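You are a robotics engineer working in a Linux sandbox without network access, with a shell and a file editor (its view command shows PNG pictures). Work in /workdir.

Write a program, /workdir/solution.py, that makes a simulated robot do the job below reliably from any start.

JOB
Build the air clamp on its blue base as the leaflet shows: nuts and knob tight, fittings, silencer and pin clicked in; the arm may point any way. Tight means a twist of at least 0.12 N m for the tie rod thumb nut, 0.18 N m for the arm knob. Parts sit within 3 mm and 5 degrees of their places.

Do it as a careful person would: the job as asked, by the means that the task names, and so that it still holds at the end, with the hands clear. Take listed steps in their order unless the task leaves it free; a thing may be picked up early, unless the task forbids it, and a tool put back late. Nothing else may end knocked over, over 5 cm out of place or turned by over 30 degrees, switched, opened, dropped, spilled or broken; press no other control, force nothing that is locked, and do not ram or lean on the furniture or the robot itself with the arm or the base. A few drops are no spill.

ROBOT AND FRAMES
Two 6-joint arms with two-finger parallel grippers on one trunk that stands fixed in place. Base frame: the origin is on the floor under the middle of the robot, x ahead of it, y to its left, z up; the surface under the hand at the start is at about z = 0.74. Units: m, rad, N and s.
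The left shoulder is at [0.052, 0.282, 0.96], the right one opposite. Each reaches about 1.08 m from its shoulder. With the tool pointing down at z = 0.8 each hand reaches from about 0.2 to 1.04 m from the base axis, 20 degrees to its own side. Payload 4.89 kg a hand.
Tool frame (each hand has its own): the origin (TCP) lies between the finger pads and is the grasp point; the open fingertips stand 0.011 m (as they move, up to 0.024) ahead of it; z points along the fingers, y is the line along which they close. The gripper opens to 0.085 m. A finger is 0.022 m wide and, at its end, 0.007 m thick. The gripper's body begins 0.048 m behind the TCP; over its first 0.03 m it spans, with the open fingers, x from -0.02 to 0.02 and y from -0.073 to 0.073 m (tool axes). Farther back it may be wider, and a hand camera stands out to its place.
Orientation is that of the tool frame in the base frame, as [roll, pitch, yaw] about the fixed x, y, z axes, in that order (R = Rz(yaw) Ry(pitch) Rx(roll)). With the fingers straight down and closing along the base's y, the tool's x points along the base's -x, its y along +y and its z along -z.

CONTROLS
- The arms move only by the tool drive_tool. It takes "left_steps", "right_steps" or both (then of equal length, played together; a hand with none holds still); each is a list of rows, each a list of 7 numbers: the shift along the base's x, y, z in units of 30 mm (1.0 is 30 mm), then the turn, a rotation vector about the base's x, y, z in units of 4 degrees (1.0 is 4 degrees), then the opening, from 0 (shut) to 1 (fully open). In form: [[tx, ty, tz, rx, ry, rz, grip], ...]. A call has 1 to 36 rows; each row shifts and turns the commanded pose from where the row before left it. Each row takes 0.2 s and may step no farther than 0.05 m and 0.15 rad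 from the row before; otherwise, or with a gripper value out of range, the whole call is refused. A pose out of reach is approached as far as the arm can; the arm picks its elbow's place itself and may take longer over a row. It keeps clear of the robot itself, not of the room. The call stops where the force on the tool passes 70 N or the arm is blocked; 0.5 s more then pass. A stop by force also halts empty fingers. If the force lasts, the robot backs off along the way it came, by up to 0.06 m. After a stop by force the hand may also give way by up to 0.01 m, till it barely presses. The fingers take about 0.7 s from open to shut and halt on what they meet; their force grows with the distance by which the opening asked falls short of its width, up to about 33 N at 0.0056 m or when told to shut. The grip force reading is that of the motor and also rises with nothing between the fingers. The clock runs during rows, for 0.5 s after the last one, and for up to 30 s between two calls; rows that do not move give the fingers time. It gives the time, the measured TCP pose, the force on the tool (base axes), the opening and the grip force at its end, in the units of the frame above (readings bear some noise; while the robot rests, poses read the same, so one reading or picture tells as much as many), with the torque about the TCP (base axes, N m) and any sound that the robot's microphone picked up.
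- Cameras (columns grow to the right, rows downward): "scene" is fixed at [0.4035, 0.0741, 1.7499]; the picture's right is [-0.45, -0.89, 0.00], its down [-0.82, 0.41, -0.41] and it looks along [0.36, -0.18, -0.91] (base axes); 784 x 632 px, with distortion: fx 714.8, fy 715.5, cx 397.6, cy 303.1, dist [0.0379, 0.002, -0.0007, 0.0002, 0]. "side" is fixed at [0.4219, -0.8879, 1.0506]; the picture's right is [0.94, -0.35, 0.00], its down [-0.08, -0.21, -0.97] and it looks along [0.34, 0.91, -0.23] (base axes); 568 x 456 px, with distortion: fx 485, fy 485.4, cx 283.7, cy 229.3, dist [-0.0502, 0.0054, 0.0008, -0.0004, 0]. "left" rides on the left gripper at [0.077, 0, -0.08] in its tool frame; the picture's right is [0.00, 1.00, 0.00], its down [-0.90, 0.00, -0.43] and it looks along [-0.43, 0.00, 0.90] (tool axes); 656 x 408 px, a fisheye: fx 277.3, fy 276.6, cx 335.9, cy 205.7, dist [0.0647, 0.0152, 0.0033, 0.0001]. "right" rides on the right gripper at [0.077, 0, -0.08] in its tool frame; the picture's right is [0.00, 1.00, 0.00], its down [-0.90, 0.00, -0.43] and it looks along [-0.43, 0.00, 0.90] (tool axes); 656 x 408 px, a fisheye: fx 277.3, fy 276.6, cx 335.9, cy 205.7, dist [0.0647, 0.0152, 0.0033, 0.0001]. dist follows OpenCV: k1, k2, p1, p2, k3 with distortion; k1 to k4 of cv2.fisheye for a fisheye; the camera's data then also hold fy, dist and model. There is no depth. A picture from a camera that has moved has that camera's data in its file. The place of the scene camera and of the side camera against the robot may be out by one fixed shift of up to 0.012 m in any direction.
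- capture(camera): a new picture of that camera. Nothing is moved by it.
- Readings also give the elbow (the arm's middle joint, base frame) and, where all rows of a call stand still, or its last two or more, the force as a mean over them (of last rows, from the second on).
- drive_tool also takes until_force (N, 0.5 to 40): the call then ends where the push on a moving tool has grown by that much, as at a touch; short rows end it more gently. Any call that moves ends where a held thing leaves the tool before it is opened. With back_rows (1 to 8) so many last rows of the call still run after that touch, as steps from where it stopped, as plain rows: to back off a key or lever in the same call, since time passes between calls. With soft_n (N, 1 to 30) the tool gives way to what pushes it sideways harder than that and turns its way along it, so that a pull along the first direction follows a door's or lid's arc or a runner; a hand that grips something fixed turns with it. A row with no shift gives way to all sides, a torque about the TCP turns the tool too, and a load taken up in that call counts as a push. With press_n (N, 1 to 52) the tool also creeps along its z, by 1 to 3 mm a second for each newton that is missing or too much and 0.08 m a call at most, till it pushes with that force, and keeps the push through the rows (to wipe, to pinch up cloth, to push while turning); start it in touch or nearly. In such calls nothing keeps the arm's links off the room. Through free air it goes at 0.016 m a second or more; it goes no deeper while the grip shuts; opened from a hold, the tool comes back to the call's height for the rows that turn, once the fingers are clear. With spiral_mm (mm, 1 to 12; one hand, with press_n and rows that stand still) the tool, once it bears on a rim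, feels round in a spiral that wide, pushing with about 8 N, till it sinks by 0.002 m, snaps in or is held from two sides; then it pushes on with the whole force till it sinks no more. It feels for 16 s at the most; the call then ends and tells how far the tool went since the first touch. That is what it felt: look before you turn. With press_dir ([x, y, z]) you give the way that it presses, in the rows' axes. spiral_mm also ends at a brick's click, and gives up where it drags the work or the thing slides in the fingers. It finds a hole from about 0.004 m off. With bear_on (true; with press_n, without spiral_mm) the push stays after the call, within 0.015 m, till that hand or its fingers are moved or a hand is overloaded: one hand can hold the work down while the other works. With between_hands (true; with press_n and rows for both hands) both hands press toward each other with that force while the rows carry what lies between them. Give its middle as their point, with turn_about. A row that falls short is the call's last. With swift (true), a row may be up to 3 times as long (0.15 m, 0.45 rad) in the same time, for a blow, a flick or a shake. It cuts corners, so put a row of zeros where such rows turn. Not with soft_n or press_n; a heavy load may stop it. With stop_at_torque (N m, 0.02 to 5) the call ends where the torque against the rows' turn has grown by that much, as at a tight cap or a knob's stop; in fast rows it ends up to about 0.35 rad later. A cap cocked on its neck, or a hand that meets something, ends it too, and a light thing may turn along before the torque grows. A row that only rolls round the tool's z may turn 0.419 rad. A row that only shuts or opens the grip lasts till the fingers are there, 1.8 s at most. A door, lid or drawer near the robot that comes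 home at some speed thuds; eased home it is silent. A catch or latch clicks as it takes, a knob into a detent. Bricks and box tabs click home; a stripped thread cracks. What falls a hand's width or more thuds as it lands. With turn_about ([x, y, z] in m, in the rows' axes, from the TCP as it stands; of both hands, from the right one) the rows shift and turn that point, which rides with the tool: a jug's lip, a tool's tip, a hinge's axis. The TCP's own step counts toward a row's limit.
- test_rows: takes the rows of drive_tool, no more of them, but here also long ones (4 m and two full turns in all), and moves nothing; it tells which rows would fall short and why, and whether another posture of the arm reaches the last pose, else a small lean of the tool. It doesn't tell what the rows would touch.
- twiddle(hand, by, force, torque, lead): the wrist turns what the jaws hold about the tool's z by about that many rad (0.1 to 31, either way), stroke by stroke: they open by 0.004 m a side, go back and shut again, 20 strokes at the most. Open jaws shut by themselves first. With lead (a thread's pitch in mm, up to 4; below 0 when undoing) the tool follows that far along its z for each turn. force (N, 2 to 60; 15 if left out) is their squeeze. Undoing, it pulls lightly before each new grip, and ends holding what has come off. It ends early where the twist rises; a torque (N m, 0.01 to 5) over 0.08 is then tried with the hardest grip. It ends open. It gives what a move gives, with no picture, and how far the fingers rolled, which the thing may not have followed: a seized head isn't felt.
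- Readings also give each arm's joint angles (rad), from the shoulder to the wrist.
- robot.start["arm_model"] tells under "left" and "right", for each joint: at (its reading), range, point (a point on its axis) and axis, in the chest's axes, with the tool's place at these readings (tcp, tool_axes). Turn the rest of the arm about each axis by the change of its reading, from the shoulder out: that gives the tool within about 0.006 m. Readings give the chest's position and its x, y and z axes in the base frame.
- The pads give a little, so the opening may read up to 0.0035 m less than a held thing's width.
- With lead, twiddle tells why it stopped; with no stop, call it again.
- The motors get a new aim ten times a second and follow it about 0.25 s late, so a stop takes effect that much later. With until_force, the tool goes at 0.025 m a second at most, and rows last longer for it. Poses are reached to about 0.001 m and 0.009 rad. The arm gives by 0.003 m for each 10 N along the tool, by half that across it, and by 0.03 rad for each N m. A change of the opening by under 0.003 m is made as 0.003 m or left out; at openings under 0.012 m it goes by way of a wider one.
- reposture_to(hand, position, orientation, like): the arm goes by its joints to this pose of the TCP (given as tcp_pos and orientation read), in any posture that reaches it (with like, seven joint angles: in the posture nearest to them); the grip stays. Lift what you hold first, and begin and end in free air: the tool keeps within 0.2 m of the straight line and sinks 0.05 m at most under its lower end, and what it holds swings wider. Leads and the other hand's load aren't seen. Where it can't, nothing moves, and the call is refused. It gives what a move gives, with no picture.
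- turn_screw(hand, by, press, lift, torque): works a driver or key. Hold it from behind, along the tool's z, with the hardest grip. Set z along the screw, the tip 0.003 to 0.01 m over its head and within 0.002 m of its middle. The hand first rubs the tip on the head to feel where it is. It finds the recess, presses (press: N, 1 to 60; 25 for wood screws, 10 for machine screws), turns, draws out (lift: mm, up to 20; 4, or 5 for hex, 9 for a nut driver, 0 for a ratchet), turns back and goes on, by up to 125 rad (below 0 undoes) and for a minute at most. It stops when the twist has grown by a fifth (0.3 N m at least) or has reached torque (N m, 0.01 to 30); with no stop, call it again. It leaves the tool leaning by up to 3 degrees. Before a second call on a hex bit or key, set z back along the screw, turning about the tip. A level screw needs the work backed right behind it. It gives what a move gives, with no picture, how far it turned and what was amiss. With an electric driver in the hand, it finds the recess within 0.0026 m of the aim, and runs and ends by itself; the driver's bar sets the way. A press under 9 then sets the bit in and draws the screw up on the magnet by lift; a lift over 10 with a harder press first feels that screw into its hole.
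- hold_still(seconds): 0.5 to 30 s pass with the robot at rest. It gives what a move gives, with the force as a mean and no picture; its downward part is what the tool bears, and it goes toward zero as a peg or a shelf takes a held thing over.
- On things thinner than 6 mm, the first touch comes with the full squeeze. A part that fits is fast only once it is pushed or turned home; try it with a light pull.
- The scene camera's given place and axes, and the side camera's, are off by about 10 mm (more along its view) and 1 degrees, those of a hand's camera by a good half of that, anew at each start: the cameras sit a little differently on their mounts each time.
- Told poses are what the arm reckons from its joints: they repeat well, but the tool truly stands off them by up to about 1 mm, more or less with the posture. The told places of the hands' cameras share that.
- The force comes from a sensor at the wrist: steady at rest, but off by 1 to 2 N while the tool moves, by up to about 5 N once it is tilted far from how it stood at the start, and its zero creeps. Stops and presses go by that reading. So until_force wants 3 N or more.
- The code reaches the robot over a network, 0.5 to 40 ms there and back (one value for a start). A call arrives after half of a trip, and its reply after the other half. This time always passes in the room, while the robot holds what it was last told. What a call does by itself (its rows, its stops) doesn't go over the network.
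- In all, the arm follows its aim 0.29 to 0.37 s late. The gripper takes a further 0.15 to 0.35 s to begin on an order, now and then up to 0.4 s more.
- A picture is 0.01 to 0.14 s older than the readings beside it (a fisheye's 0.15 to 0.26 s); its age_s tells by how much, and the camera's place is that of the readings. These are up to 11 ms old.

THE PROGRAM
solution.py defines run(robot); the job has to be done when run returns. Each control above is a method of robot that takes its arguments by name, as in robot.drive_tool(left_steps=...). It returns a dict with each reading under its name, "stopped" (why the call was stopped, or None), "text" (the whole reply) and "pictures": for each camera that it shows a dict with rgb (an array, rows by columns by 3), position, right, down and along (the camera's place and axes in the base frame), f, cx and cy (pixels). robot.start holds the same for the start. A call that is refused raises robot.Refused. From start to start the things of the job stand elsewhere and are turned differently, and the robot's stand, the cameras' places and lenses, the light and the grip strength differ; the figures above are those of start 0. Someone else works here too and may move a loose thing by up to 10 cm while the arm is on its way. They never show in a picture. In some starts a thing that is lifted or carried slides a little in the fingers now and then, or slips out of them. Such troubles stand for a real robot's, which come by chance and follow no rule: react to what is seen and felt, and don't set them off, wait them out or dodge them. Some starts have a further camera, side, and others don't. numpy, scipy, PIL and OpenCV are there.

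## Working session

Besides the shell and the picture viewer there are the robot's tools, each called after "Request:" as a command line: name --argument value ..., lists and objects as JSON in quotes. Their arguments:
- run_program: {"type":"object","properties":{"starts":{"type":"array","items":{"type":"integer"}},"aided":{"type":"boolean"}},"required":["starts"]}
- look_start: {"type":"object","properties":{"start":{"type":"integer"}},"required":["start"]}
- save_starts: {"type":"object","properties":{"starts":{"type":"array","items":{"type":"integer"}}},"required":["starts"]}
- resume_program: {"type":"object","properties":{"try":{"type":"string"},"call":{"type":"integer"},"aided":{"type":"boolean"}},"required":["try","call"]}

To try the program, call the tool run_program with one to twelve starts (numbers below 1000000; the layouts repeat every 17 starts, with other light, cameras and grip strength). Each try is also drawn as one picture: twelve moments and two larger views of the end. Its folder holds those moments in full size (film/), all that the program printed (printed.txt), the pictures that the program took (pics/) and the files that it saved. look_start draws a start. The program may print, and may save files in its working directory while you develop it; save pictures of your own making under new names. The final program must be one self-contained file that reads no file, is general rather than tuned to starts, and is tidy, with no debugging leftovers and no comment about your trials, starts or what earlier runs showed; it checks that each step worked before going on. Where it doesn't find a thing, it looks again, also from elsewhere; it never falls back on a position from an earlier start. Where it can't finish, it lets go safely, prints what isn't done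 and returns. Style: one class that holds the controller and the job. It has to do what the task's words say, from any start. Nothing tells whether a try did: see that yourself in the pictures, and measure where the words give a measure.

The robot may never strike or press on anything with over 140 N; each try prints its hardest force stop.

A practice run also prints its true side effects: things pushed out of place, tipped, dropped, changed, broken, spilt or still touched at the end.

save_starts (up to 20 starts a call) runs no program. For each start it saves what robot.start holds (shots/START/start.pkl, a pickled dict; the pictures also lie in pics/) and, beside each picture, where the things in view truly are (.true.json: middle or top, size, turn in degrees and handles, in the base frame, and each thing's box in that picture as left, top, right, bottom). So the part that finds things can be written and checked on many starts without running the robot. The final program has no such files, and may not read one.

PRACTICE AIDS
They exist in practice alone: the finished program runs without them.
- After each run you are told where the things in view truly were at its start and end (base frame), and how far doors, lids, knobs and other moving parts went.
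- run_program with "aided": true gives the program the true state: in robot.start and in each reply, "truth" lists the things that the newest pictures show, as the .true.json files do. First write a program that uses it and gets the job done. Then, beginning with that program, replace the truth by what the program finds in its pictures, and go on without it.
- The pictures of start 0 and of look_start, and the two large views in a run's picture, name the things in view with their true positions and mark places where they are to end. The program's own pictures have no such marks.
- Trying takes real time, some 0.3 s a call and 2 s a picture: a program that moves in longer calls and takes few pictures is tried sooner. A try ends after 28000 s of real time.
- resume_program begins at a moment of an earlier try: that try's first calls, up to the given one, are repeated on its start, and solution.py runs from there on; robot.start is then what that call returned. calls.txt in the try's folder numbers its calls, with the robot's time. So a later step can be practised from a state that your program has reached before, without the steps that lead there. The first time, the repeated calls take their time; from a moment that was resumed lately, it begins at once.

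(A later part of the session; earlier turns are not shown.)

Request:
resume_program --try "048_start111" --call 565 --aided true

```text
start 111: the program ran to its end; ended at 1547 s after 93 calls; force stops 0; side effects: none; picture: runs/049_start111/film.png
truly, at the start (base frame, m): cylinder gasket middle [0.814, 0.348, 0.755], turned -89.0 degrees; cylinder gasket middle [0.894, 0.344, 0.755], turned -84.0 degrees; buffer ring middle [0.782, 0.272, 0.744], turned -90.0 degrees; buffer ring middle [0.75, 0.453, 0.744], turned 58.0 degrees; cylinder barrel middle [0.696, 0.166, 0.765], turned -82.0 degrees; piston rod middle [0.644, 0.058, 0.8], turned -75.0 degrees; piston ring middle [0.702, 0.292, 0.744], turned 142.0 degrees; cylinder head middle [0.913, 0.191, 0.749], turned 134.0 degrees; rod bush middle [0.868, -0.264, 0.752], turned 121.0 degrees; rod wiper middle [0.797, -0.309, 0.744], turned 99.0 degrees; clamp arm middle [0.661, -0.089, 0.747], turned -63.0 degrees; tie rod thumb nut middle [0.824, 0.213, 0.751], turned -168.0 degrees; tie rod thumb nut middle [1.054, -0.184, 0.751], turned -3.0 degrees; tie rod thumb nut middle [0.824, -0.159, 0.751], turned 105.0 degrees; tie rod thumb nut middle [1.05, -0.227, 0.751], turned 68.0 degrees; arm knob middle [0.701, 0.011, 0.749], turned 166.0 degrees
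truly, at the end (base frame, m): cylinder gasket middle [0.864, 0.039, 0.767], turned 90.0 degrees; cylinder gasket middle [0.864, 0.04, 0.82], turned 90.0 degrees; buffer ring middle [0.865, 0.04, 0.8], turned -134.0 degrees; buffer ring middle [0.864, 0.04, 0.77], turned -22.0 degrees; cylinder barrel middle [0.864, 0.039, 0.794], turned -90.0 degrees; piston rod middle [0.865, 0.039, 0.834], turned -109.0 degrees; piston ring middle [0.865, 0.04, 0.792], turned 91.0 degrees; cylinder head middle [0.865, 0.04, 0.831], turned 90.0 degrees; rod bush middle [0.865, 0.04, 0.836], turned 153.0 degrees; rod wiper middle [0.865, 0.039, 0.852], turned 136.0 degrees; clamp arm middle [0.858, 0.011, 0.875], turned -103.0 degrees; tie rod thumb nut middle [0.883, 0.004, 0.851], turned 145.0 degrees; tie rod thumb nut middle [0.845, 0.076, 0.851], turned -31.0 degrees; tie rod thumb nut middle [0.845, 0.004, 0.851], turned 107.0 degrees; tie rod thumb nut middle [0.883, 0.076, 0.851], turned 95.0 degrees; arm knob middle [0.865, 0.039, 0.891], turned 39.0 degrees
nut [0.883 0.076 0.84 ] [44.992  0.   ] (95.0, 0.851, '')
    0.12 zero 0.02 gripped 0.02 stop False rolled 13.8 tq [-0.15, 0.13, 0.0] [0.4, 1.1, -0.1] (95.0, 0.851, '')
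    0.2 zero 0.01 gripped 0.0 stop False rolled 14.1 tq [-0.15, 0.02, 0.0] [0.5, 0.9, -0.9] (95.0, 0.851, '')
    0.28 zero 0.01 gripped 0.0 stop False rolled 14.0 tq [-0.09, -0.05, 0.0] [-0.7, 0.7, 0.6] (95.0, 0.851, '')
    0.4 zero 0.01 gripped 0.02 stop False rolled 14.1 tq [-0.17, -0.03, 0.0] [-0.1, 1.3, 0.1] (95.0, 0.851, '')
nut [0.845 0.076 0.84 ] [-45.008   0.   ] (-27.0, 0.851, '')
    0.12 zero 0.02 gripped -0.06 stop True rolled 4.3 tq [0.05, 0.01, 0.0] [0.5, -0.7, -0.2] (-27.0, 0.851, '')
    0.2 zero 0.02 gripped -0.06 stop True rolled 6.7 tq [-0.16, 0.01, -0.01] [0.1, 1.2, -0.6] (-28.0, 0.851, '')
    0.28 zero 0.02 gripped -0.07 stop True rolled 10.1 tq [-0.14, 0.06, 0.02] [0.3, 1.1, -0.9] (-29.0, 0.851, '')
    0.4 zero 0.02 gripped -0.05 stop False rolled 13.4 tq [-0.03, 0.04, 0.27] [1.5, 0.0, -0.7] (-31.0, 0.851, '')
knob [0.864 0.04  0.883] [-15.008   0.   ] (60.0, 0.891, [-102.0])
    0.12 zero 0.02 gripped 0.03 stop True rolled 0.7 tq [0.0, 0.05, 0.07] [0.6, 0.3, 0.0] (60.0, 0.891, [-102.0])
    0.2 zero 0.02 gripped 0.02 stop True rolled 1.4 tq [-0.03, 0.07, 0.06] [0.8, 0.3, 0.0] (59.0, 0.891, [-103.0])
    0.28 zero 0.03 gripped 0.03 stop False rolled 13.6 tq [-0.08, 0.14, 0.21] [1.4, 0.4, -0.5] (47.0, 0.891, [-103.0])
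    0.4 zero 0.03 gripped 0.02 stop False rolled 13.7 tq [-0.17, 0.1, 0.21] [1.4, 1.2, -0.4] (39.0, 0.891, [-103.0])
calls 658 real 414 cpu 6
```

```bash
cd /workdir; ls; wc -l src/parts/*; grep -n "THREADS" src/parts/*.py; cat mk.py
```

```text
a1.py
a2.py
a3.py
a4.py
a5.py
a6.py
a7.py
a8.py
a9.py
b1.py
b10.py
b11.py
b2.py
b3.py
b4.py
b5.py
b6.py
b7.py
b8.py
b9.py
ba.pkl
cal_all.pkl
cal_l0.pkl
cal_r0.pkl
devbase.py
devfull.py
dims.pkl
dv.py
ed.py
efit.py
events.pkl
fake.py
fallen.pkl
kin.py
layouts.pkl
lg.sh
lib.py
mk.py
mon.sh
mont.py
pics
rect.py
runs
shots
solution.py
src
start0
t1.py
t2.py
t3.py
t4.py
t5.py
t6.py
t7.py
t8.py
u1.py
u2.py
u3.py
u4.py
u5.py
u6.py
u7.py
u8.py
u9.py
v
w1.py
x1.py
x10.py
x2.py
x3.py
x4.py
x5.py
x6.py
x7.py
x8.py
x9.py
y1.py
y2.py
y3.py
y4.py
y5.py
y6.py
z1.py
z10.py
z11.py
z12.py
z2.py
z3.py
z4.py
z5.py
z6.py
z7.py
z8.py
z9.py
   517 src/parts/a_model.py
   162 src/parts/b_init.py
   163 src/parts/c_vision.py
   216 src/parts/d_find.py
   116 src/parts/e_plan.py
   671 src/parts/f_job.py
  1845 total
src/parts/a_model.py:238:THREADS = {'nut': (1 * MM, 0.27), 'knob': (1.25 * MM, 0.36)}
src/parts/f_job.py:383:        torque = THREADS[item.kind][1]
src/parts/f_job.py:393:        hand, item, width, (lead, _) = plan.hand, plan.item, plan.hold.width, THREADS[plan.item.kind]
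import sys,glob,re,pickle
src=''.join(open(f).read() for f in sorted(glob.glob('/workdir/src/parts/*.py')))
a=dict(x.split('=') for x in sys.argv[1:] if '=' in x)
if 'final' in sys.argv:
    out=''.join(l for l in src.splitlines(True) if not re.match(r'\s*self\.(note|study|mark)\(',l))
else:
    res=a.get('resume') and '/workdir/runs/'+a['resume'].split(':')[0]+'/state'+a['resume'].split(':')[1]+'.pkl'
    if res: print('call',pickle.load(open(res,'rb'))['n'])
    out=src+f"\n\nRESUME = {res!r}\nSTOP_AT = {a.get('stop',99)}\nVERBOSE = {a.get('v',0)}\nDROPS = {a.get('drops',0)}\nCHECK = {a.get('check',0)}\nSEED = {a.get('seed',0)}\n"+open('/workdir/src/dev_tail.py').read()
compile(out,'s','exec'); open('/workdir/solution.py','w').write(out); print(len(out.splitlines()),'lines')
```

```bash
cd /workdir; cat src/parts/f_job.py
```

```text
    # ---------------------------------------------------------------- looking round

    def pictures_from(self, hand, viewpoints):
        """Takes pictures with the camera at each (eye, yaw, tilt), or as near to it as reach and room allow."""
        views = []
        for eye, yaw, tilt in viewpoints:
            pose = np.r_[eye, yaw, tilt]
            pose[:3] -= tool_axes(pose) @ CAMERA_PLACE
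            with contextlib.suppress(RuntimeError):
                self.travel(hand, self.clear_above(hand, pose, FULL_OPENING), FULL_OPENING)
                views.append(self.look(hand))
        return views

    def sweep(self, shift):
        """Pictures of the whole table, each hand over its own half."""
        views, lanes = [], np.array([0.52, 0.37, 0.22, 0.07]) - shift
        for hand, side in SIDE.items():
            views += self.pictures_from(hand, [((0.67 - shift / 2, side * y, 1.01), 0, 0) for y in lanes]
                                        + [((0.91, side * y, 1.03), -150 * side, -15) for y in lanes[::-1]])
        return views

    def circle(self, spot, ring=GLANCES, hand=None):
        """Pictures of a spot from several sides."""
        hand = hand or (self.at_work if abs(spot[1]) < 0.12 else None) or ('left' if spot[1] > 0 else 'right')
        viewpoints = []
        for turned, tilt, height in ring:
            yaw = posture(hand, np.r_[spot, 0, 0]).bearing + turned * SIDE[hand]
            viewpoints.append((spot + height * (UP - np.tan(np.radians(tilt + 15)) * turn(yaw)[:, 0]), yaw, tilt))
        return self.pictures_from(hand, viewpoints)

    def survey(self):
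        """Finds the base, calibrates the cameras on it, and finds all other things."""
        self.park('right')
        views = []
        for shift in (0, 0.07):
            views += self.sweep(shift)
            for seed in self.seeds(SIGNS['base'], TABLE, views, WORK_AREA, 2):
                base = thing('base', seed + (0.0187, 0, 0), state='fixed')
                self.things = [base]
                for hand in ('right', 'left'):
                    views += self.circle(seed + 0.026 * UP, RING, hand)
                near = [view for view in views if np.linalg.norm(view.told_eye - base.place) < 0.45
                        and len(self.seen_edges(view, base)[0]) > 90]
                self.calibrate(base, near)
                self.note('base', base.place * 1000, heading(base), self.borne_out(base, near))
                if self.borne_out(base, near) >= 1:
                    self.base = base
                    return self.take_stock(views)
                self.things, self.errors = [], {hand: np.zeros((3, 3)) for hand in SIDE}
        raise RuntimeError('the base was not found')

    def take_stock(self, views):
        """Finds the parts, their racks and the leaflet, and looks again for what is missing."""
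        for shift in (None, 0.07):
            if shift:
                views = self.sweep(shift)
            if not self.of_kind('leaflet'):
                self.things += self.find_leaflet(views)
            for kind in FEET:
                if self.missing(kind):
                    self.find(kind, views, self.missing(kind))
                    self.add_racks()
            self.refine([item for item in self.things if item.kind not in ROUGHLY_MODELLED], views,
                        reaches=(2, 1.5, 1.5), calibrate=True)
            self.note('stock', {kind: self.missing(kind) for kind in FEET if self.missing(kind)}, self.errors)
            if self.of_kind('leaflet') and not any(map(self.missing, FEET)):
                break
        self.lost = [thing(kind, self.base.place) for kind in FEET for _ in range(self.missing(kind))]
        if not self.lost:
            self.remember_table(views)

    def add_racks(self):
        """Each rack lies under its pair of parts."""
        for kind in ('gasket', 'fitting'):
            pair = self.of_kind(kind)
            if len(pair) == 2 and not self.of_kind(kind + ' rack'):
                (x, y, _), middle = pair[1].place - pair[0].place, (pair[0].place + pair[1].place) / 2
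                axes = turn(np.degrees(np.arctan2(y, x)))
                self.things.append(thing(kind + ' rack', (*middle[:2], TABLE), axes, 'fixed'))

    def of_kind(self, kind, state=None):
        return [item for item in self.things if item.kind == kind and state in (None, item.state)]

    def missing(self, kind):
        return sum(step.kind == kind for step in STEPS) - len(self.of_kind(kind))

    def confirm(self, item, views):
        """Fits a thing to new pictures. Tells whether it is still there, within a few mm.

        Tall shiny parts are not placed well from one side, so a small shift of theirs is not believed.
        """
        before = item.place, item.axes
        self.search(item, views, 0.004, 0.001, (-8, -4, 0, 4, 8) if lies(item) else (0,))
        self.refine([item], views, reaches=(2, 1.5))
        worth = self.borne_out(item, views)
        self.note('confirm', item.kind, round(worth, 2), (item.place - before[0]) * 1000, heading(item))
        small = np.linalg.norm(item.place - before[0]) < (2 if item.moved else 3.5) * MM
        if worth < item.proof or (small and stands(item) and item.kind in ('piston rod', *PUSH_FITS)):
            item.place, item.axes = before
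        return worth >= item.proof

    def lose(self, item):
        """Notes that a part is not where it was thought to be. One that was stuck has likely slid down."""
        if item.state == 'stuck':
            return self.put_in_place(item, self.target_of(STEPS[self.done]))
        self.things = [other for other in self.things if other is not item]
        self.lost.append(item)
        if item is self.placed:
            self.placed = None

    def put_in_place(self, item, target):
        item.place, item.axes, item.state, self.placed = target.place, target.axes, target.state, item

    def searches(self, spot):
        """Pictures in which to seek a lost part, with the area to seek in: first round a spot, then all over.

        A part that fell may have knocked its neighbours away, so these are checked too.
        """
        views = self.circle(np.r_[spot[:2].clip(*WORK_AREA), TABLE])
        for other in list(self.things):
            if other.state == 'loose' and np.linalg.norm((other.place - spot)[:2]) < 0.09 and views:
                if not self.confirm(other, views):
                    self.lose(other)
        yield views, spot[:2] + np.array([[-0.16], [0.16]])
        for shift in (0, 0.07):
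            yield self.sweep(shift), WORK_AREA

    def sightings(self, kind, spot):
        """Fits of a lost part, as (worth, part). A doubtful one gets a closer look first."""
        for views, area in self.searches(spot):
            for worth, item in self.fallen_fits(kind, views, area)[:3]:
                if worth >= 1.3:
                    yield worth, item
                middle = middle_of(item)
                yield from self.fallen_fits(kind, self.circle(middle), middle[:2] + np.array([[-0.04], [0.04]]))[:1]

    def seek(self, kind, spot):
        """Finds a lost part. A poor fit is taken only if no better one turns up."""
        best = (0.55, None)
        for fit in self.sightings(kind, spot):
            best = max(best, fit, key=lambda either: either[0])
            if best[0] >= 0.8:
                break
        worth, item = best
        if not item:
            self.bare = []
            raise RuntimeError(f'the {kind} was not found')
        item.proof = min(worth / 3, 0.5)
        self.things.append(item)

    def anchor(self):
        """The topmost large part of what is built."""
        return (self.of_kind('head', 'built') or self.of_kind('barrel', 'built') or [self.base])[0]

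    def follow_base(self, views):
        """The base is not fixed. Where pictures show that it has moved, all that is built moves with it."""
        anchor = self.anchor()
        place, axes = anchor.place, anchor.axes
        self.search(anchor, views, 0.005, 0.001, (-4, -2, 0, 2, 4))
        self.refine([anchor], views, reaches=(2, 1.5))
        shift, twist, worth = anchor.place - place, anchor.axes @ axes.T, self.borne_out(anchor, views)
        anchor.place, anchor.axes = place, axes
        self.note('follow', anchor.kind, len(views), shift * 1000, np.degrees(twist[1, 0]), worth)
        if worth < 1.2 or (np.linalg.norm(shift) < (1.7 if len(views) == 1 else 1.3) * MM and abs(twist[1, 0]) < 0.02):
            return
        if len(views) == 1:
            closer = self.circle(points_of(anchor).mean(0))
            return closer and self.follow_base(views + closer)
        for item in self.things:
            if item is self.base or item.state in ('built', 'inside'):
                item.place, item.axes = place + shift + twist @ (item.place - place), twist @ item.axes

    # ---------------------------------------------------------------- handling parts

    def reach_for(self, plan, pose):
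        """Brings the open fingers down round a part."""
        self.travel(plan.hand, drawn_in(plan.hand, raised(pose, 0.03)), plan.hold.span + SPARE_OPENING)
        if not self.feel(plan.hand, pose, 4) and self.pose(plan.hand)[2] > pose[2] + 2.5 * MM:
            self.lose(plan.item)
            raise RuntimeError(f'the fingers met something over the {plan.item.kind}')

    def take(self, plan):
        """Looks at a part from just above, grips it and lifts it."""
        item, hand, hold, opening = plan.item, plan.hand, plan.hold, plan.hold.span + SPARE_OPENING
        self.tried.append((hand, plan.take[4]))
        self.note('plan', item.kind, item.place, plan.cost, hand, 'take', plan.take, 'put', plan.put, plan.short * 1000, 'aside', hold.aside)
        self.travel(hand, self.clear_above(hand, raised(plan.take, 0.045), opening), opening)
        planned = heading(item)
        if not self.confirm(item, [self.look(hand)]):
            self.lose(item)
            raise RuntimeError(f'the {item.kind} is not where it was')
        self.reach_for(plan, grip_pose(hold, item, plan.take[3] + wrap(heading(item) - planned), plan.take[4]))
        self.set_fingers(hand, 0)
        self.note('gripped', item.kind, self.opening(hand) * 1000, hold.width * 1000)
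        if not hold.width - 4.5 * MM < self.opening(hand) < hold.span + (5 if hold.aside else 2) * MM:
            self.lose(item)
            raise RuntimeError(f'the fingers missed the {item.kind}')
        self.hold_on(plan)
        if not self.drive(hand, between(self.pose(hand), raised(self.pose(hand), 0.015), 5 * MM, 2)):
            raise RuntimeError(f'the {item.kind} does not come up')

    def hold_on(self, plan):
        """Reckons how a part sits in the fingers, which have centred it and turned it parallel to their pads."""
        item, (place, axes) = plan.item, self.tool(plan.hand)
        offset = (item.place - place) @ axes
        if plan.hold.span == plan.hold.width:
            ahead = np.cross(axes[:, 1], item.axes[:, 2])
            ahead /= np.linalg.norm(ahead)
            item.axes = np.c_[ahead, axes[:, 1], np.cross(ahead, axes[:, 1])] @ turn(-plan.hold.yaw)
            offset[1] = np.sign(plan.hold.aside) * (self.opening(plan.hand) - plan.hold.width) / 2 - plan.hold.aside
        self.held = SimpleNamespace(item=item, hand=plan.hand, hold=plan.hold, offset=offset, axes=axes.T @ item.axes,
                                    width=min(self.opening(plan.hand), plan.hold.width), seen=0)
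        self.held.seen = self.slide_seen()

    def slide_seen(self):
        """How far below its reckoned place a picture shows the held part."""
        item, view = self.held.item, self.look(self.held.hand)
        self.track_held()
        level = item.place[2]
        self.study(item, view)
        self.search(item, [view], 0, 1, rises=MM * np.arange(-12, 3, 0.5))
        self.refine([item], [view], freedom=(0, 0, 3, 0, 0, 0), reaches=(1.5, 1.5))
        slide = level - item.place[2] if self.borne_out(item, [view]) >= 0.7 else self.held.seen
        self.note('slide', item.kind, slide * 1000, self.borne_out(item, [view]))
        self.track_held()
        return slide

    def allow_for_slide(self):
        seen = self.slide_seen()
        if seen - self.held.seen > MM:
            self.held.offset = self.held.offset - (seen - self.held.seen) * self.tool(self.held.hand)[1][2]

    def holding_at(self, place, pose):
        """The hand's pose, turned as this one, that holds the held part's foot at a place."""
        return np.r_[place - tool_axes(pose) @ self.held.offset, pose[3:]]

    def release(self, hand):
        self.held = None
        self.set_fingers(hand, max(self.asked[hand], self.opening(hand) + 0.009))
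        self.withdraw(hand)

    def free_spots(self, item):
        """Spots on the table to set a part down on: those with room and near at hand first."""
        spots = np.array(list(itertools.product(*(np.arange(low, high, 0.025) for low, high in STAGING_AREA.T))))
        room = cdist(spots, self.obstacles(item)[::3, :2]).min(1) - max(item.model.radius, item.model.height / 2)
        way = np.linalg.norm(spots - item.place[:2], axis=1) + 2 * np.linalg.norm(spots - self.base.place[:2], axis=1)
        return spots[np.argsort(way - 20 * np.minimum(room, 0.05) + 9 * (room < 0.01))][:50]

    def landings(self, yaw):
        """Ways to put the held part on a free spot: (hand's pose, height left to fall, the part as it then rests).

        As far as the grip allows, it is stood up and turned to this yaw; lying, its foot points away from the robot.
        """
        item, hand, hold = self.held.item, self.held.hand, self.held.hold
        cloud, (tilt, miss) = self.obstacles(item), resting_tilt(item, self.pose(hand))
        for fall, spot in itertools.product((0.011, 0.02), self.free_spots(item)):
            poses = [np.r_[0, 0, 0, yaw + hold.yaw + turned, tilt] for turned in range(0, 360, 15)]
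            poses = [self.holding_at(resting(item.kind, (*spot, TABLE), tool_axes(pose) @ self.held.axes).place, pose)
                     for pose in poses]
            options = [(cost + abs(wrap(pose[3] - hold.yaw - yaw, item.model.period or 15)) / 15
                        + 3 * (1 + tool_axes(pose)[0] @ self.held.axes[:, 2]), pose)
                       for cost, pose in reachable(hand, poses, 0.02) if link_gap(hand, pose, cloud) > 8 * MM]
            options.sort(key=lambda option: option[0])
            _, pose, short = self.cheapest(hand, options, hold.span + SPARE_OPENING, cloud, APPROACH, fall)
            if pose is not None:
                axes = turn(pose[3] - hold.yaw) if miss < 10 else tool_axes(pose) @ self.held.axes
                yield pose, short, resting(item.kind, (*spot, TABLE), axes)

    def set_down(self):
        """Puts the held part down, if possible so that the next grip does its step or brings it nearer to upright."""
        def helps(rest):
            plan = self.plan(rest, step if stands(rest) else None)
< truncated lines 273-375 >
...self.circle(seat)
        if worth < 0.6:
            self.lose(item)
        item.state, item.proof, self.placed = 'stuck', 0.5, None
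        raise RuntimeError(f'the {item.kind} is not in its seat')

    def tighten(self, hand, item, pose):
        """Turns a nut or knob on slowly with the hardest grip. Tells whether it became tight."""
        torque = THREADS[item.kind][1]
        self.drive(hand, [pose])
        self.roll(hand, self.wind(hand) + 20)
        self.set_fingers(hand, 0)
        self.roll(hand, self.wind(hand) - 55, pace=2, stop_at_torque=torque)
        self.note('tighten', self.readings[hand + '_ft_torque'], self.wind(hand), self.opening(hand) * 1000, self.readings['stopped'])
        return 'torque' in (self.readings['stopped'] or '') or self.readings[hand + '_ft_torque'][2] > 0.75 * torque

    def turn_down(self, plan):
        """Runs a nut or knob down its thread with a light grip, stroke by stroke, and tightens it."""
        hand, item, width, (lead, _) = plan.hand, plan.item, plan.hold.width, THREADS[plan.item.kind]
        level, sunk, travelled = self.wind(hand), 0.0, 0.0
        try:
            for stroke in range(1, 2 * STROKES):
                sink = min(travelled, 4 * MM) - sunk
                self.roll(hand, STROKE_END, sink=sink)
                sunk += sink
                self.set_fingers(hand, width - 3 * MM)
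                if self.opening(hand) < width - 2.4 * MM:
                    self.lose(item)
                    raise RuntimeError(f'the {item.kind} is not on its thread')
                free = self.roll(hand, -STROKE_END, stop_at_torque=0.08)
                travelled += lead * (STROKE_END - self.wind(hand)) / 360
                self.note('stroke', travelled * 1000, self.opening(hand) * 1000, self.readings[hand + '_gripper_force'], self.readings[hand + '_ft_force'], self.readings[hand + '_ft_torque'])
                self.set_fingers(hand, width + 0.008)
                if not free or stroke >= STROKES:
                    self.roll(hand, level)
                    if self.tighten(hand, item, raised(plan.take, -sunk)):
                        return
                    self.set_fingers(hand, width + 0.008)
            raise RuntimeError(f'the {item.kind} does not become tight')
        finally:
            self.set_fingers(hand, width + 0.008)
            self.roll(hand, level)

    @contextlib.contextmanager
    def arm_forked(self, hand):
        """Keeps a hand's open fingers on both sides of the arm meanwhile, so that it cannot turn with the knob."""
        arm = self.of_kind('arm')[0]
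        pose = unwound(hand, np.r_[0, 0, 0, heading(arm) + 180, 60])
        pose[:3] = arm.place + 26 * MM * arm.axes[:, 0] + 4 * MM * UP - fingertip(0.025) * tool_axes(pose)[:, 2]
        outside = pose + np.r_[0.04 * arm.axes[:, 0] + 0.04 * UP, 0, 0]
        try:
            self.follow(hand, self.route(hand, outside, 0.05), 0.05)
            self.feel(hand, pose, 5)
            self.set_fingers(hand, 0.025)
            self.note('fork', (self.pose(hand) - pose)[:3] * 1000, self.opening(hand) * 1000, self.readings[hand + '_ft_force'])
            yield
        finally:
            self.set_fingers(hand, 0.05)
            if np.linalg.norm((self.pose(hand) - pose)[:3]) < 0.05:
                self.follow(hand, [self.pose(hand), outside])
            self.park(hand)

    def screw(self, item):
        """Screws on a nut or knob that rests on its thread, with the hand as upright as its reach allows."""
        hands = (self.screwing_hand(),) if item.kind == 'knob' else tuple(SIDE)
        plans = (self.plan(item, hands=hands, tilts=[tilt], lift=2 * MM) for tilt in range(13))
        plan = next(filter(None, plans), None)
        if not plan:
            raise RuntimeError(f'no hand can turn the {item.kind}')
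        self.note('screw', item.kind, plan.hand, plan.take)
        self.reach_for(plan, plan.take)
        other = next(hand for hand in SIDE if hand != plan.hand)
        with self.arm_forked(other) if item.kind == 'knob' else contextlib.nullcontext():
            self.turn_down(plan)
        self.withdraw(plan.hand)
        item.place = item.place - 6 * MM * UP

    def click(self, item):
        """Presses a push fit home with the shut fingertips."""
        if self.snapped:
            return
        height = item.model.height / MM
        plan = self.plan(item, holds=[grip(0, height, height + 0.5)])
        if not plan:
            raise RuntimeError(f'no hand can press the {item.kind}')
        self.travel(plan.hand, drawn_in(plan.hand, raised(plan.take, 0.014)), 0)
        if self.feel(plan.hand, raised(plan.take, -7 * MM), 4):
            self.lose(item)
            raise RuntimeError(f'the {item.kind} is not in its hole')
        self.note('top', item.kind, (self.pose(plan.hand) - plan.take)[2] * 1000, plan.hand, plan.take)
        for force in (20, 26, 32):
            self.press(plan.hand, force)
            self.note('pressed', (self.pose(plan.hand) - plan.take)[:3] * 1000)
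            if self.snapped:
                return self.withdraw(plan.hand)
        raise RuntimeError(f'the {item.kind} does not click in')

    # ---------------------------------------------------------------- the job

    def screwing_hand(self):
        """The hand that stands most upright over the base."""
        return min(SIDE, key=lambda hand: posture(hand, np.r_[self.base.place + 0.17 * UP, 0, 0]).stretch)

    def target_of(self, step):
        """A step's part in its place. The arm points away from the hand that screws the knob on."""
        target = thing(step.kind, self.base.place + self.base.axes @ step.at, self.base.axes, step.state)
        if step.kind == 'arm':
            target.axes = turn(-100 * SIDE[self.screwing_hand()])
            target.place += 29 * MM * target.axes[:, 0]
        if step.kind == 'pin':
            arm = self.of_kind('arm')[0]
            target.place[:2] = (arm.place + 32 * MM * arm.axes[:, 0])[:2]
        return target

    def clear_shadow(self):
        """Sets out in front those parts that the finished stack would bar the way to."""
        for item in [item for item in self.things if item.state == 'loose' and item.place[2] < RACK_HOLES - MM]:
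            last = max(index for index, step in enumerate(STEPS) if step.kind == item.kind)
            if np.linalg.norm(item.place - self.base.place) > 0.17 or item.place[0] < self.base.place[0] - 0.03:
                continue
            present, earlier = self.things, {step.kind for step in STEPS[:last]} - {item.kind}
            stack = [self.target_of(step) for step in STEPS[:last]]
            self.things = [other for other in present if other.kind not in earlier] + stack
            barred = not self.plan(item)
            self.things = present
            plan = barred and (self.plan(item) or self.plan(item, holds=fetching_grips(item)))
            if plan:
                self.note('shadowed', item.kind)
                self.take(plan)
                self.set_down()

    def best_plan(self, items, **options):
        plans = filter(None, (self.plan(item, **options) for item in items))
        return min(plans, key=lambda plan: plan.cost, default=None)

    def make_way(self, item):
        """A plan that frees a hemmed-in part: by fetching it with a makeshift grip, or by taking a neighbour away."""
        present = self.things
        others = [other for other in present if other.state == 'loose' and other is not item
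                  and self.gap(points_of(other), [item]) < 0.1]
        others.sort(key=lambda other: self.gap(points_of(other), [item]))
        plans, fetch = list(filter(None, map(self.plan, others[:4]))), self.plan(item, holds=fetching_grips(item))
        for plan in plans if not fetch or fetch.hold.span > fetch.hold.width + MM else ():
            self.things = [other for other in present if other is not plan.item]
            helps = self.plan(item)
            self.things = present
            if helps:
                return plan
        return fetch or next((plan for plan in plans if not plan.item.moved), None)

    def drag_clear(self, item):
        """Presses the shut fingertips on a part that no grip fits, and drags it toward open table."""
        points, others = points_of(item), self.obstacles(item)
        tops = [np.r_[spot[:2], points[cdist([spot[:2]], points[:, :2])[0] < 0.012, 2].max()] for spot in points[::15]]
        tops.sort(key=lambda top: np.linalg.norm((top - middle_of(item))[:2]))
        ways = sorted(MM * circle(0, 0, 0, 40, 20)[:, :3],
                      key=lambda way: 0.2 * way[0] - min(cdist(points[::5] + way, others).min(), 0.025))
        for top in tops[::1 + len(tops) // 12]:
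            plan = self.plan(thing('wiper', top - 5 * MM * UP), holds=[grip(0, 7.5, 8)])
            for way in ways[:3] if plan else ():
                path = between(plan.take, plan.take + np.r_[way, 0, 0], 1.3 * MM, 2)
                if all(within_reach(plan.hand, pose) and self.clearance(plan.hand, pose, 0, others) > MM
                       for pose in path):
                    self.note('drag', item.kind, plan.hand, plan.take, way)
                    self.travel(plan.hand, drawn_in(plan.hand, raised(plan.take, 0.02)), 0)
                    self.feel(plan.hand, raised(plan.take, -0.015), 3)
                    self.play(plan.hand, [np.r_[way / len(path), 0, 0, 0]] * len(path), press_n=6, press_dir=[0, 0, -1])
                    self.note('dragged', self.pose(plan.hand), self.readings[plan.hand + '_ft_force'])
                    return self.lose(item)

    def choose(self, step):
        """The plan for a step. Where no grip serves both for taking a part and for its place, as when it has
        fallen over or is hemmed in, the part or its neighbour is first set down on a free spot."""
        for _ in range(6):
            items = self.of_kind(step.kind, 'stuck') or self.of_kind(step.kind, 'loose')
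            plan = self.best_plan(filter(stands, items), step=step)
            if plan:
                return plan
            plan = self.best_plan(items) or next(filter(None, map(self.make_way, items)), None)
            if not plan:
                self.drag_clear(items[0])
                break
            self.take(plan)
            self.set_down()
        raise RuntimeError(f'no {step.kind} can be taken')

    def align_square(self, yaw):
        """Pinches the rod's square, which spins freely, and turns it to this yaw."""
        hand, rod = self.screwing_hand(), self.of_kind('piston rod')[0]
        bearing = posture(hand, np.r_[rod.place, 0, 0]).bearing
        yaw = bearing + wrap(yaw - bearing, 90)
        tilt = next(tilt for tilt in TILTS if within_reach(hand, raised(grip_pose(SQUARE_GRIP, rod, yaw, tilt), 0.005)))
        for turned in (0, 40, -35):
            first, last = (grip_pose(SQUARE_GRIP, rod, yaw + angle, tilt) for angle in (turned, 0))
            self.travel(hand, drawn_in(hand, raised(first, 0.03)), 0.024)
            self.feel(hand, first, 4)
            self.set_fingers(hand, 0)
            self.drive(hand, between(self.pose(hand), last, 5 * MM, 4), rest=2)
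            width = self.opening(hand)
            self.note('square', width * 1000)
            self.set_fingers(hand, 0.024)
            self.withdraw(hand)
            if 6 * MM < width < 9.6 * MM:
                return
        raise RuntimeError("the rod's square does not turn into line")

    def measure_arm(self):
        """Finds just where the arm points, now that it is clamped."""
        arm = self.of_kind('arm')[0]
        views = self.circle(arm.place)
        self.search(arm, views, 0.008, 0.001, np.arange(-12, 13, 2))
        self.refine([arm], views, reaches=(2, 1.5))
        self.note('arm', self.borne_out(arm, views), heading(arm), (arm.place - 29 * MM * arm.axes[:, 0] - self.base.place) * 1000)

    def bring(self, step):
        """Takes a part and lets it go in its place."""
        if step.kind == 'pin':
            self.measure_arm()
        target = self.target_of(step)
        if step.kind == 'arm' and not self.of_kind('arm', 'stuck'):
            self.align_square(heading(target))
        plan = self.choose(step)
        item, self.snapped, self.set_home = plan.item, False, False
        self.take(plan)
        if item.state == 'stuck':
            self.lift_off(step, target)
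        self.insert(step, target, plan)
        self.set_home = self.held and item.place[2] < target.place[2] + 2.5 * MM
        if step.finish and self.held:
            target.place[:2] = item.place[:2]
        self.put_in_place(item, target)
        self.release(plan.hand)

    def mount(self, step):
        """Brings a part to its place, makes it fast and checks it."""
        if not self.placed:
            self.bring(step)
        if step.finish:
            (self.screw if step.finish == 'screw' else self.click)(self.placed)
            self.follow_base([self.look(self.at_work)])
        else:
            self.check_seated(self.placed)

    def free_hand(self):
        """Sets down what is held, and draws the hand up."""
        if self.held:
            self.set_down()
        elif self.at_work:
            self.release(self.at_work)

    def persist(self, action, *arguments):
        """Tries an action several times, and puts things right in between."""
        for attempt in range(TRIES):
            try:
                if attempt:
                    self.free_hand()
                while self.lost:
                    self.seek(self.lost[0].kind, self.lost[0].place)
                    self.lost.pop(0)
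                if attempt > 1 and self.base:
                    self.follow_base(self.circle(points_of(self.anchor()).mean(0)))
                return action(*arguments)
            except RuntimeError as trouble:
                self.note('TROUBLE', trouble)
                if attempt == TRIES - 1:
                    raise

    def stand_clear(self):
        """Lets go of everything and takes the hand to its side."""
        with contextlib.suppress(RuntimeError):
            self.free_hand()
        with contextlib.suppress(RuntimeError):
            if self.held:
                self.release(self.held.hand)
            if self.at_work:
                self.park(self.at_work)

    def prepare(self):
        self.persist(self.survey)
        self.persist(self.clear_shadow)

    def build(self):
        try:
            self.prepare()
            while self.done < len(STEPS):
                self.mark()
                self.persist(self.mount, STEPS[self.done])
                self.done, self.placed, self.tried = self.done + 1, None, []
            print('The air clamp is built.')
        except Exception as trouble:
            self.note('FATAL', _tb.format_exc())
            print(f'Stopped, as {trouble}. Not done:', ', '.join(step.kind for step in STEPS[self.done:]))
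        self.stand_clear()


def run(robot):
    ClampBuilder(robot).build()
```

```bash
cd /workdir; sed -n 268,380p src/parts/f_job.py
```

```text
    def set_down(self):
        """Puts the held part down, if possible so that the next grip does its step or brings it nearer to upright."""
        def helps(rest):
            plan = self.plan(rest, step if stands(rest) else None)
            return plan and (stands(rest) or resting_tilt(rest, plan.take)[1] < (10 if lies(rest) else 15))

        item, hand = self.held.item, self.held.hand
        step = STEPS[self.done] if STEPS[self.done].kind == item.kind else None
        good, others = itertools.tee(self.landings(heading(self.target_of(step) if step else self.base)))
        for pose, short, rest in itertools.chain((landing for landing in good if helps(landing[2])), others):
            self.note('set down', item.kind, pose, rest.axes[:, 2], short * 1000)
            self.travel(hand, drawn_in(hand, raised(pose, 0.02 + short)))
            self.feel(hand, raised(pose, -4 * MM), 3)
            item.place, item.axes, item.state, item.moved = rest.place, rest.axes, 'loose', True
            return self.release(hand)
        raise RuntimeError(f'there is no free spot for the {item.kind}')

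    def lower(self, step, target, plan):
        """Lowers the held part along its guide; where it bears on a rim, it feels round for the way in.

        Tells whether the part has come far enough to be let go.
        """
        hand, item, force = plan.hand, plan.item, 8 if plan.item.kind in ('barrel', 'piston rod') else 4
        self.drive(hand, [self.holding_at(target.place + (step.top + 5 * MM) * UP, plan.put)])
        goal = self.holding_at(target.place + (plan.short or (-10 if step.finish else -3) * MM) * UP, plan.put)
        enough = max(2.5 * MM, step.fall + 1.5 * MM)
        for width in (2, 4, 0):
            self.feel(hand, goal, force)
            self.note('touch', item.kind, (item.place - target.place) * 1000, self.readings[hand + '_ft_force'], plan.short * 1000)
            if width and item.place[2] - target.place[2] >= enough:
                if self.press(hand, force, spiral_mm=width):
                    enough = max(enough, 8 * MM)
                self.note('spiral', item.kind, (item.place - target.place) * 1000, self.readings[hand + '_ft_force'])
                goal[:2] = self.pose(hand)[:2]
            if item.place[2] - target.place[2] < enough:
                if plan.short and self.pose(hand)[2] < goal[2] - MM:
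                    self.drive(hand, [goal])
                return True
        return False

    def peck(self, step, target, plan):
        """Like lower, but tries spots round the hole one by one: a spiral would drag the swivelling arm along."""
        for offset in PECKS:
            above = self.holding_at(target.place + offset + (step.top + 2 * MM) * UP, plan.put)
            self.drive(plan.hand, [np.r_[self.pose(plan.hand)[:2], above[2:]], above], rest=1)
            self.feel(plan.hand, raised(above, -step.top - 10 * MM), 3)
            self.note('touch', 'peck', (plan.item.place - target.place) * 1000, self.readings[plan.hand + '_ft_force'])
            if plan.item.place[2] - target.place[2] < 8 * MM:
                return True
        return False

    def lift_off(self, step, target):
        """Draws the held part up until it is clear of its guide."""
        hand, rise = self.held.hand, target.place[2] + step.top + 0.01 - self.held.item.place[2]
        self.feel(hand, raised(self.pose(hand), max(rise, MM)), 12)

    def check_way_up(self, step, target):
        """A nut looks the same from both ends, but upside down it slides past the thread."""
        held = self.held
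        if step.kind == 'nut' and held.item.place[2] < target.place[2] - 3.5 * MM:
            self.lift_off(step, target)
            held.offset = held.offset + held.item.model.height * held.axes[:, 2]
            held.axes = held.axes @ turn(180, (0, 1, 0))
            self.track_held()
            raise RuntimeError('the nut is upside down')

    def insert(self, step, target, plan):
        """Brings the held part over its guide and lowers it. If it slips out there, it may well land in its place."""
        try:
            for _ in range(2):
                above = self.holding_at(target.place + (step.top + 0.012) * UP, plan.put)
                self.travel(plan.hand, drawn_in(plan.hand, above))
                self.allow_for_slide()
                if (self.peck if step.kind == 'pin' else self.lower)(step, target, plan):
                    return self.check_way_up(step, target)
                self.lift_off(step, target)
            raise RuntimeError(f'the {step.kind} does not go in')
        except RuntimeError:
            if not self.lost or np.linalg.norm((plan.item.place - target.place)[:2]) > 4 * MM:
                raise
            self.things.append(self.lost.pop())

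    def rise_seen(self, item, seat, views):
        """How well the views bear out a part on its guide, and at what height over its seat."""
        fits = []
        for rise in MM * np.arange(-3, 56, 1.5):
            item.place = seat + rise * UP
            fits.append((self.borne_out(item, views) * (1.3 if rise < 4 * MM else 1), rise))
        return max(fits)

    def check_seated(self, item):
        """Unless the hand has set a part right on its seat, looks whether it has slid down there: from where
        the hand is, then from several sides."""
        views = [self.look(self.at_work)]
        self.follow_base(views)
        if self.set_home:
            return
        seat = item.place
        for least in (1.0, 0.6):
            self.study(item, views[-1])
            worth, rise = self.rise_seen(item, seat, views)
            self.note('seated', item.kind, rise * 1000, round(worth, 2))
            item.place = seat + (rise >= 4 * MM) * rise * UP
            if worth >= least and rise < 4 * MM:
                return
            if least > 0.6:
                views += self.circle(seat)
        if worth < 0.6:
            self.lose(item)
        item.state, item.proof, self.placed = 'stuck', 0.5, None
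        raise RuntimeError(f'the {item.kind} is not in its seat')
```

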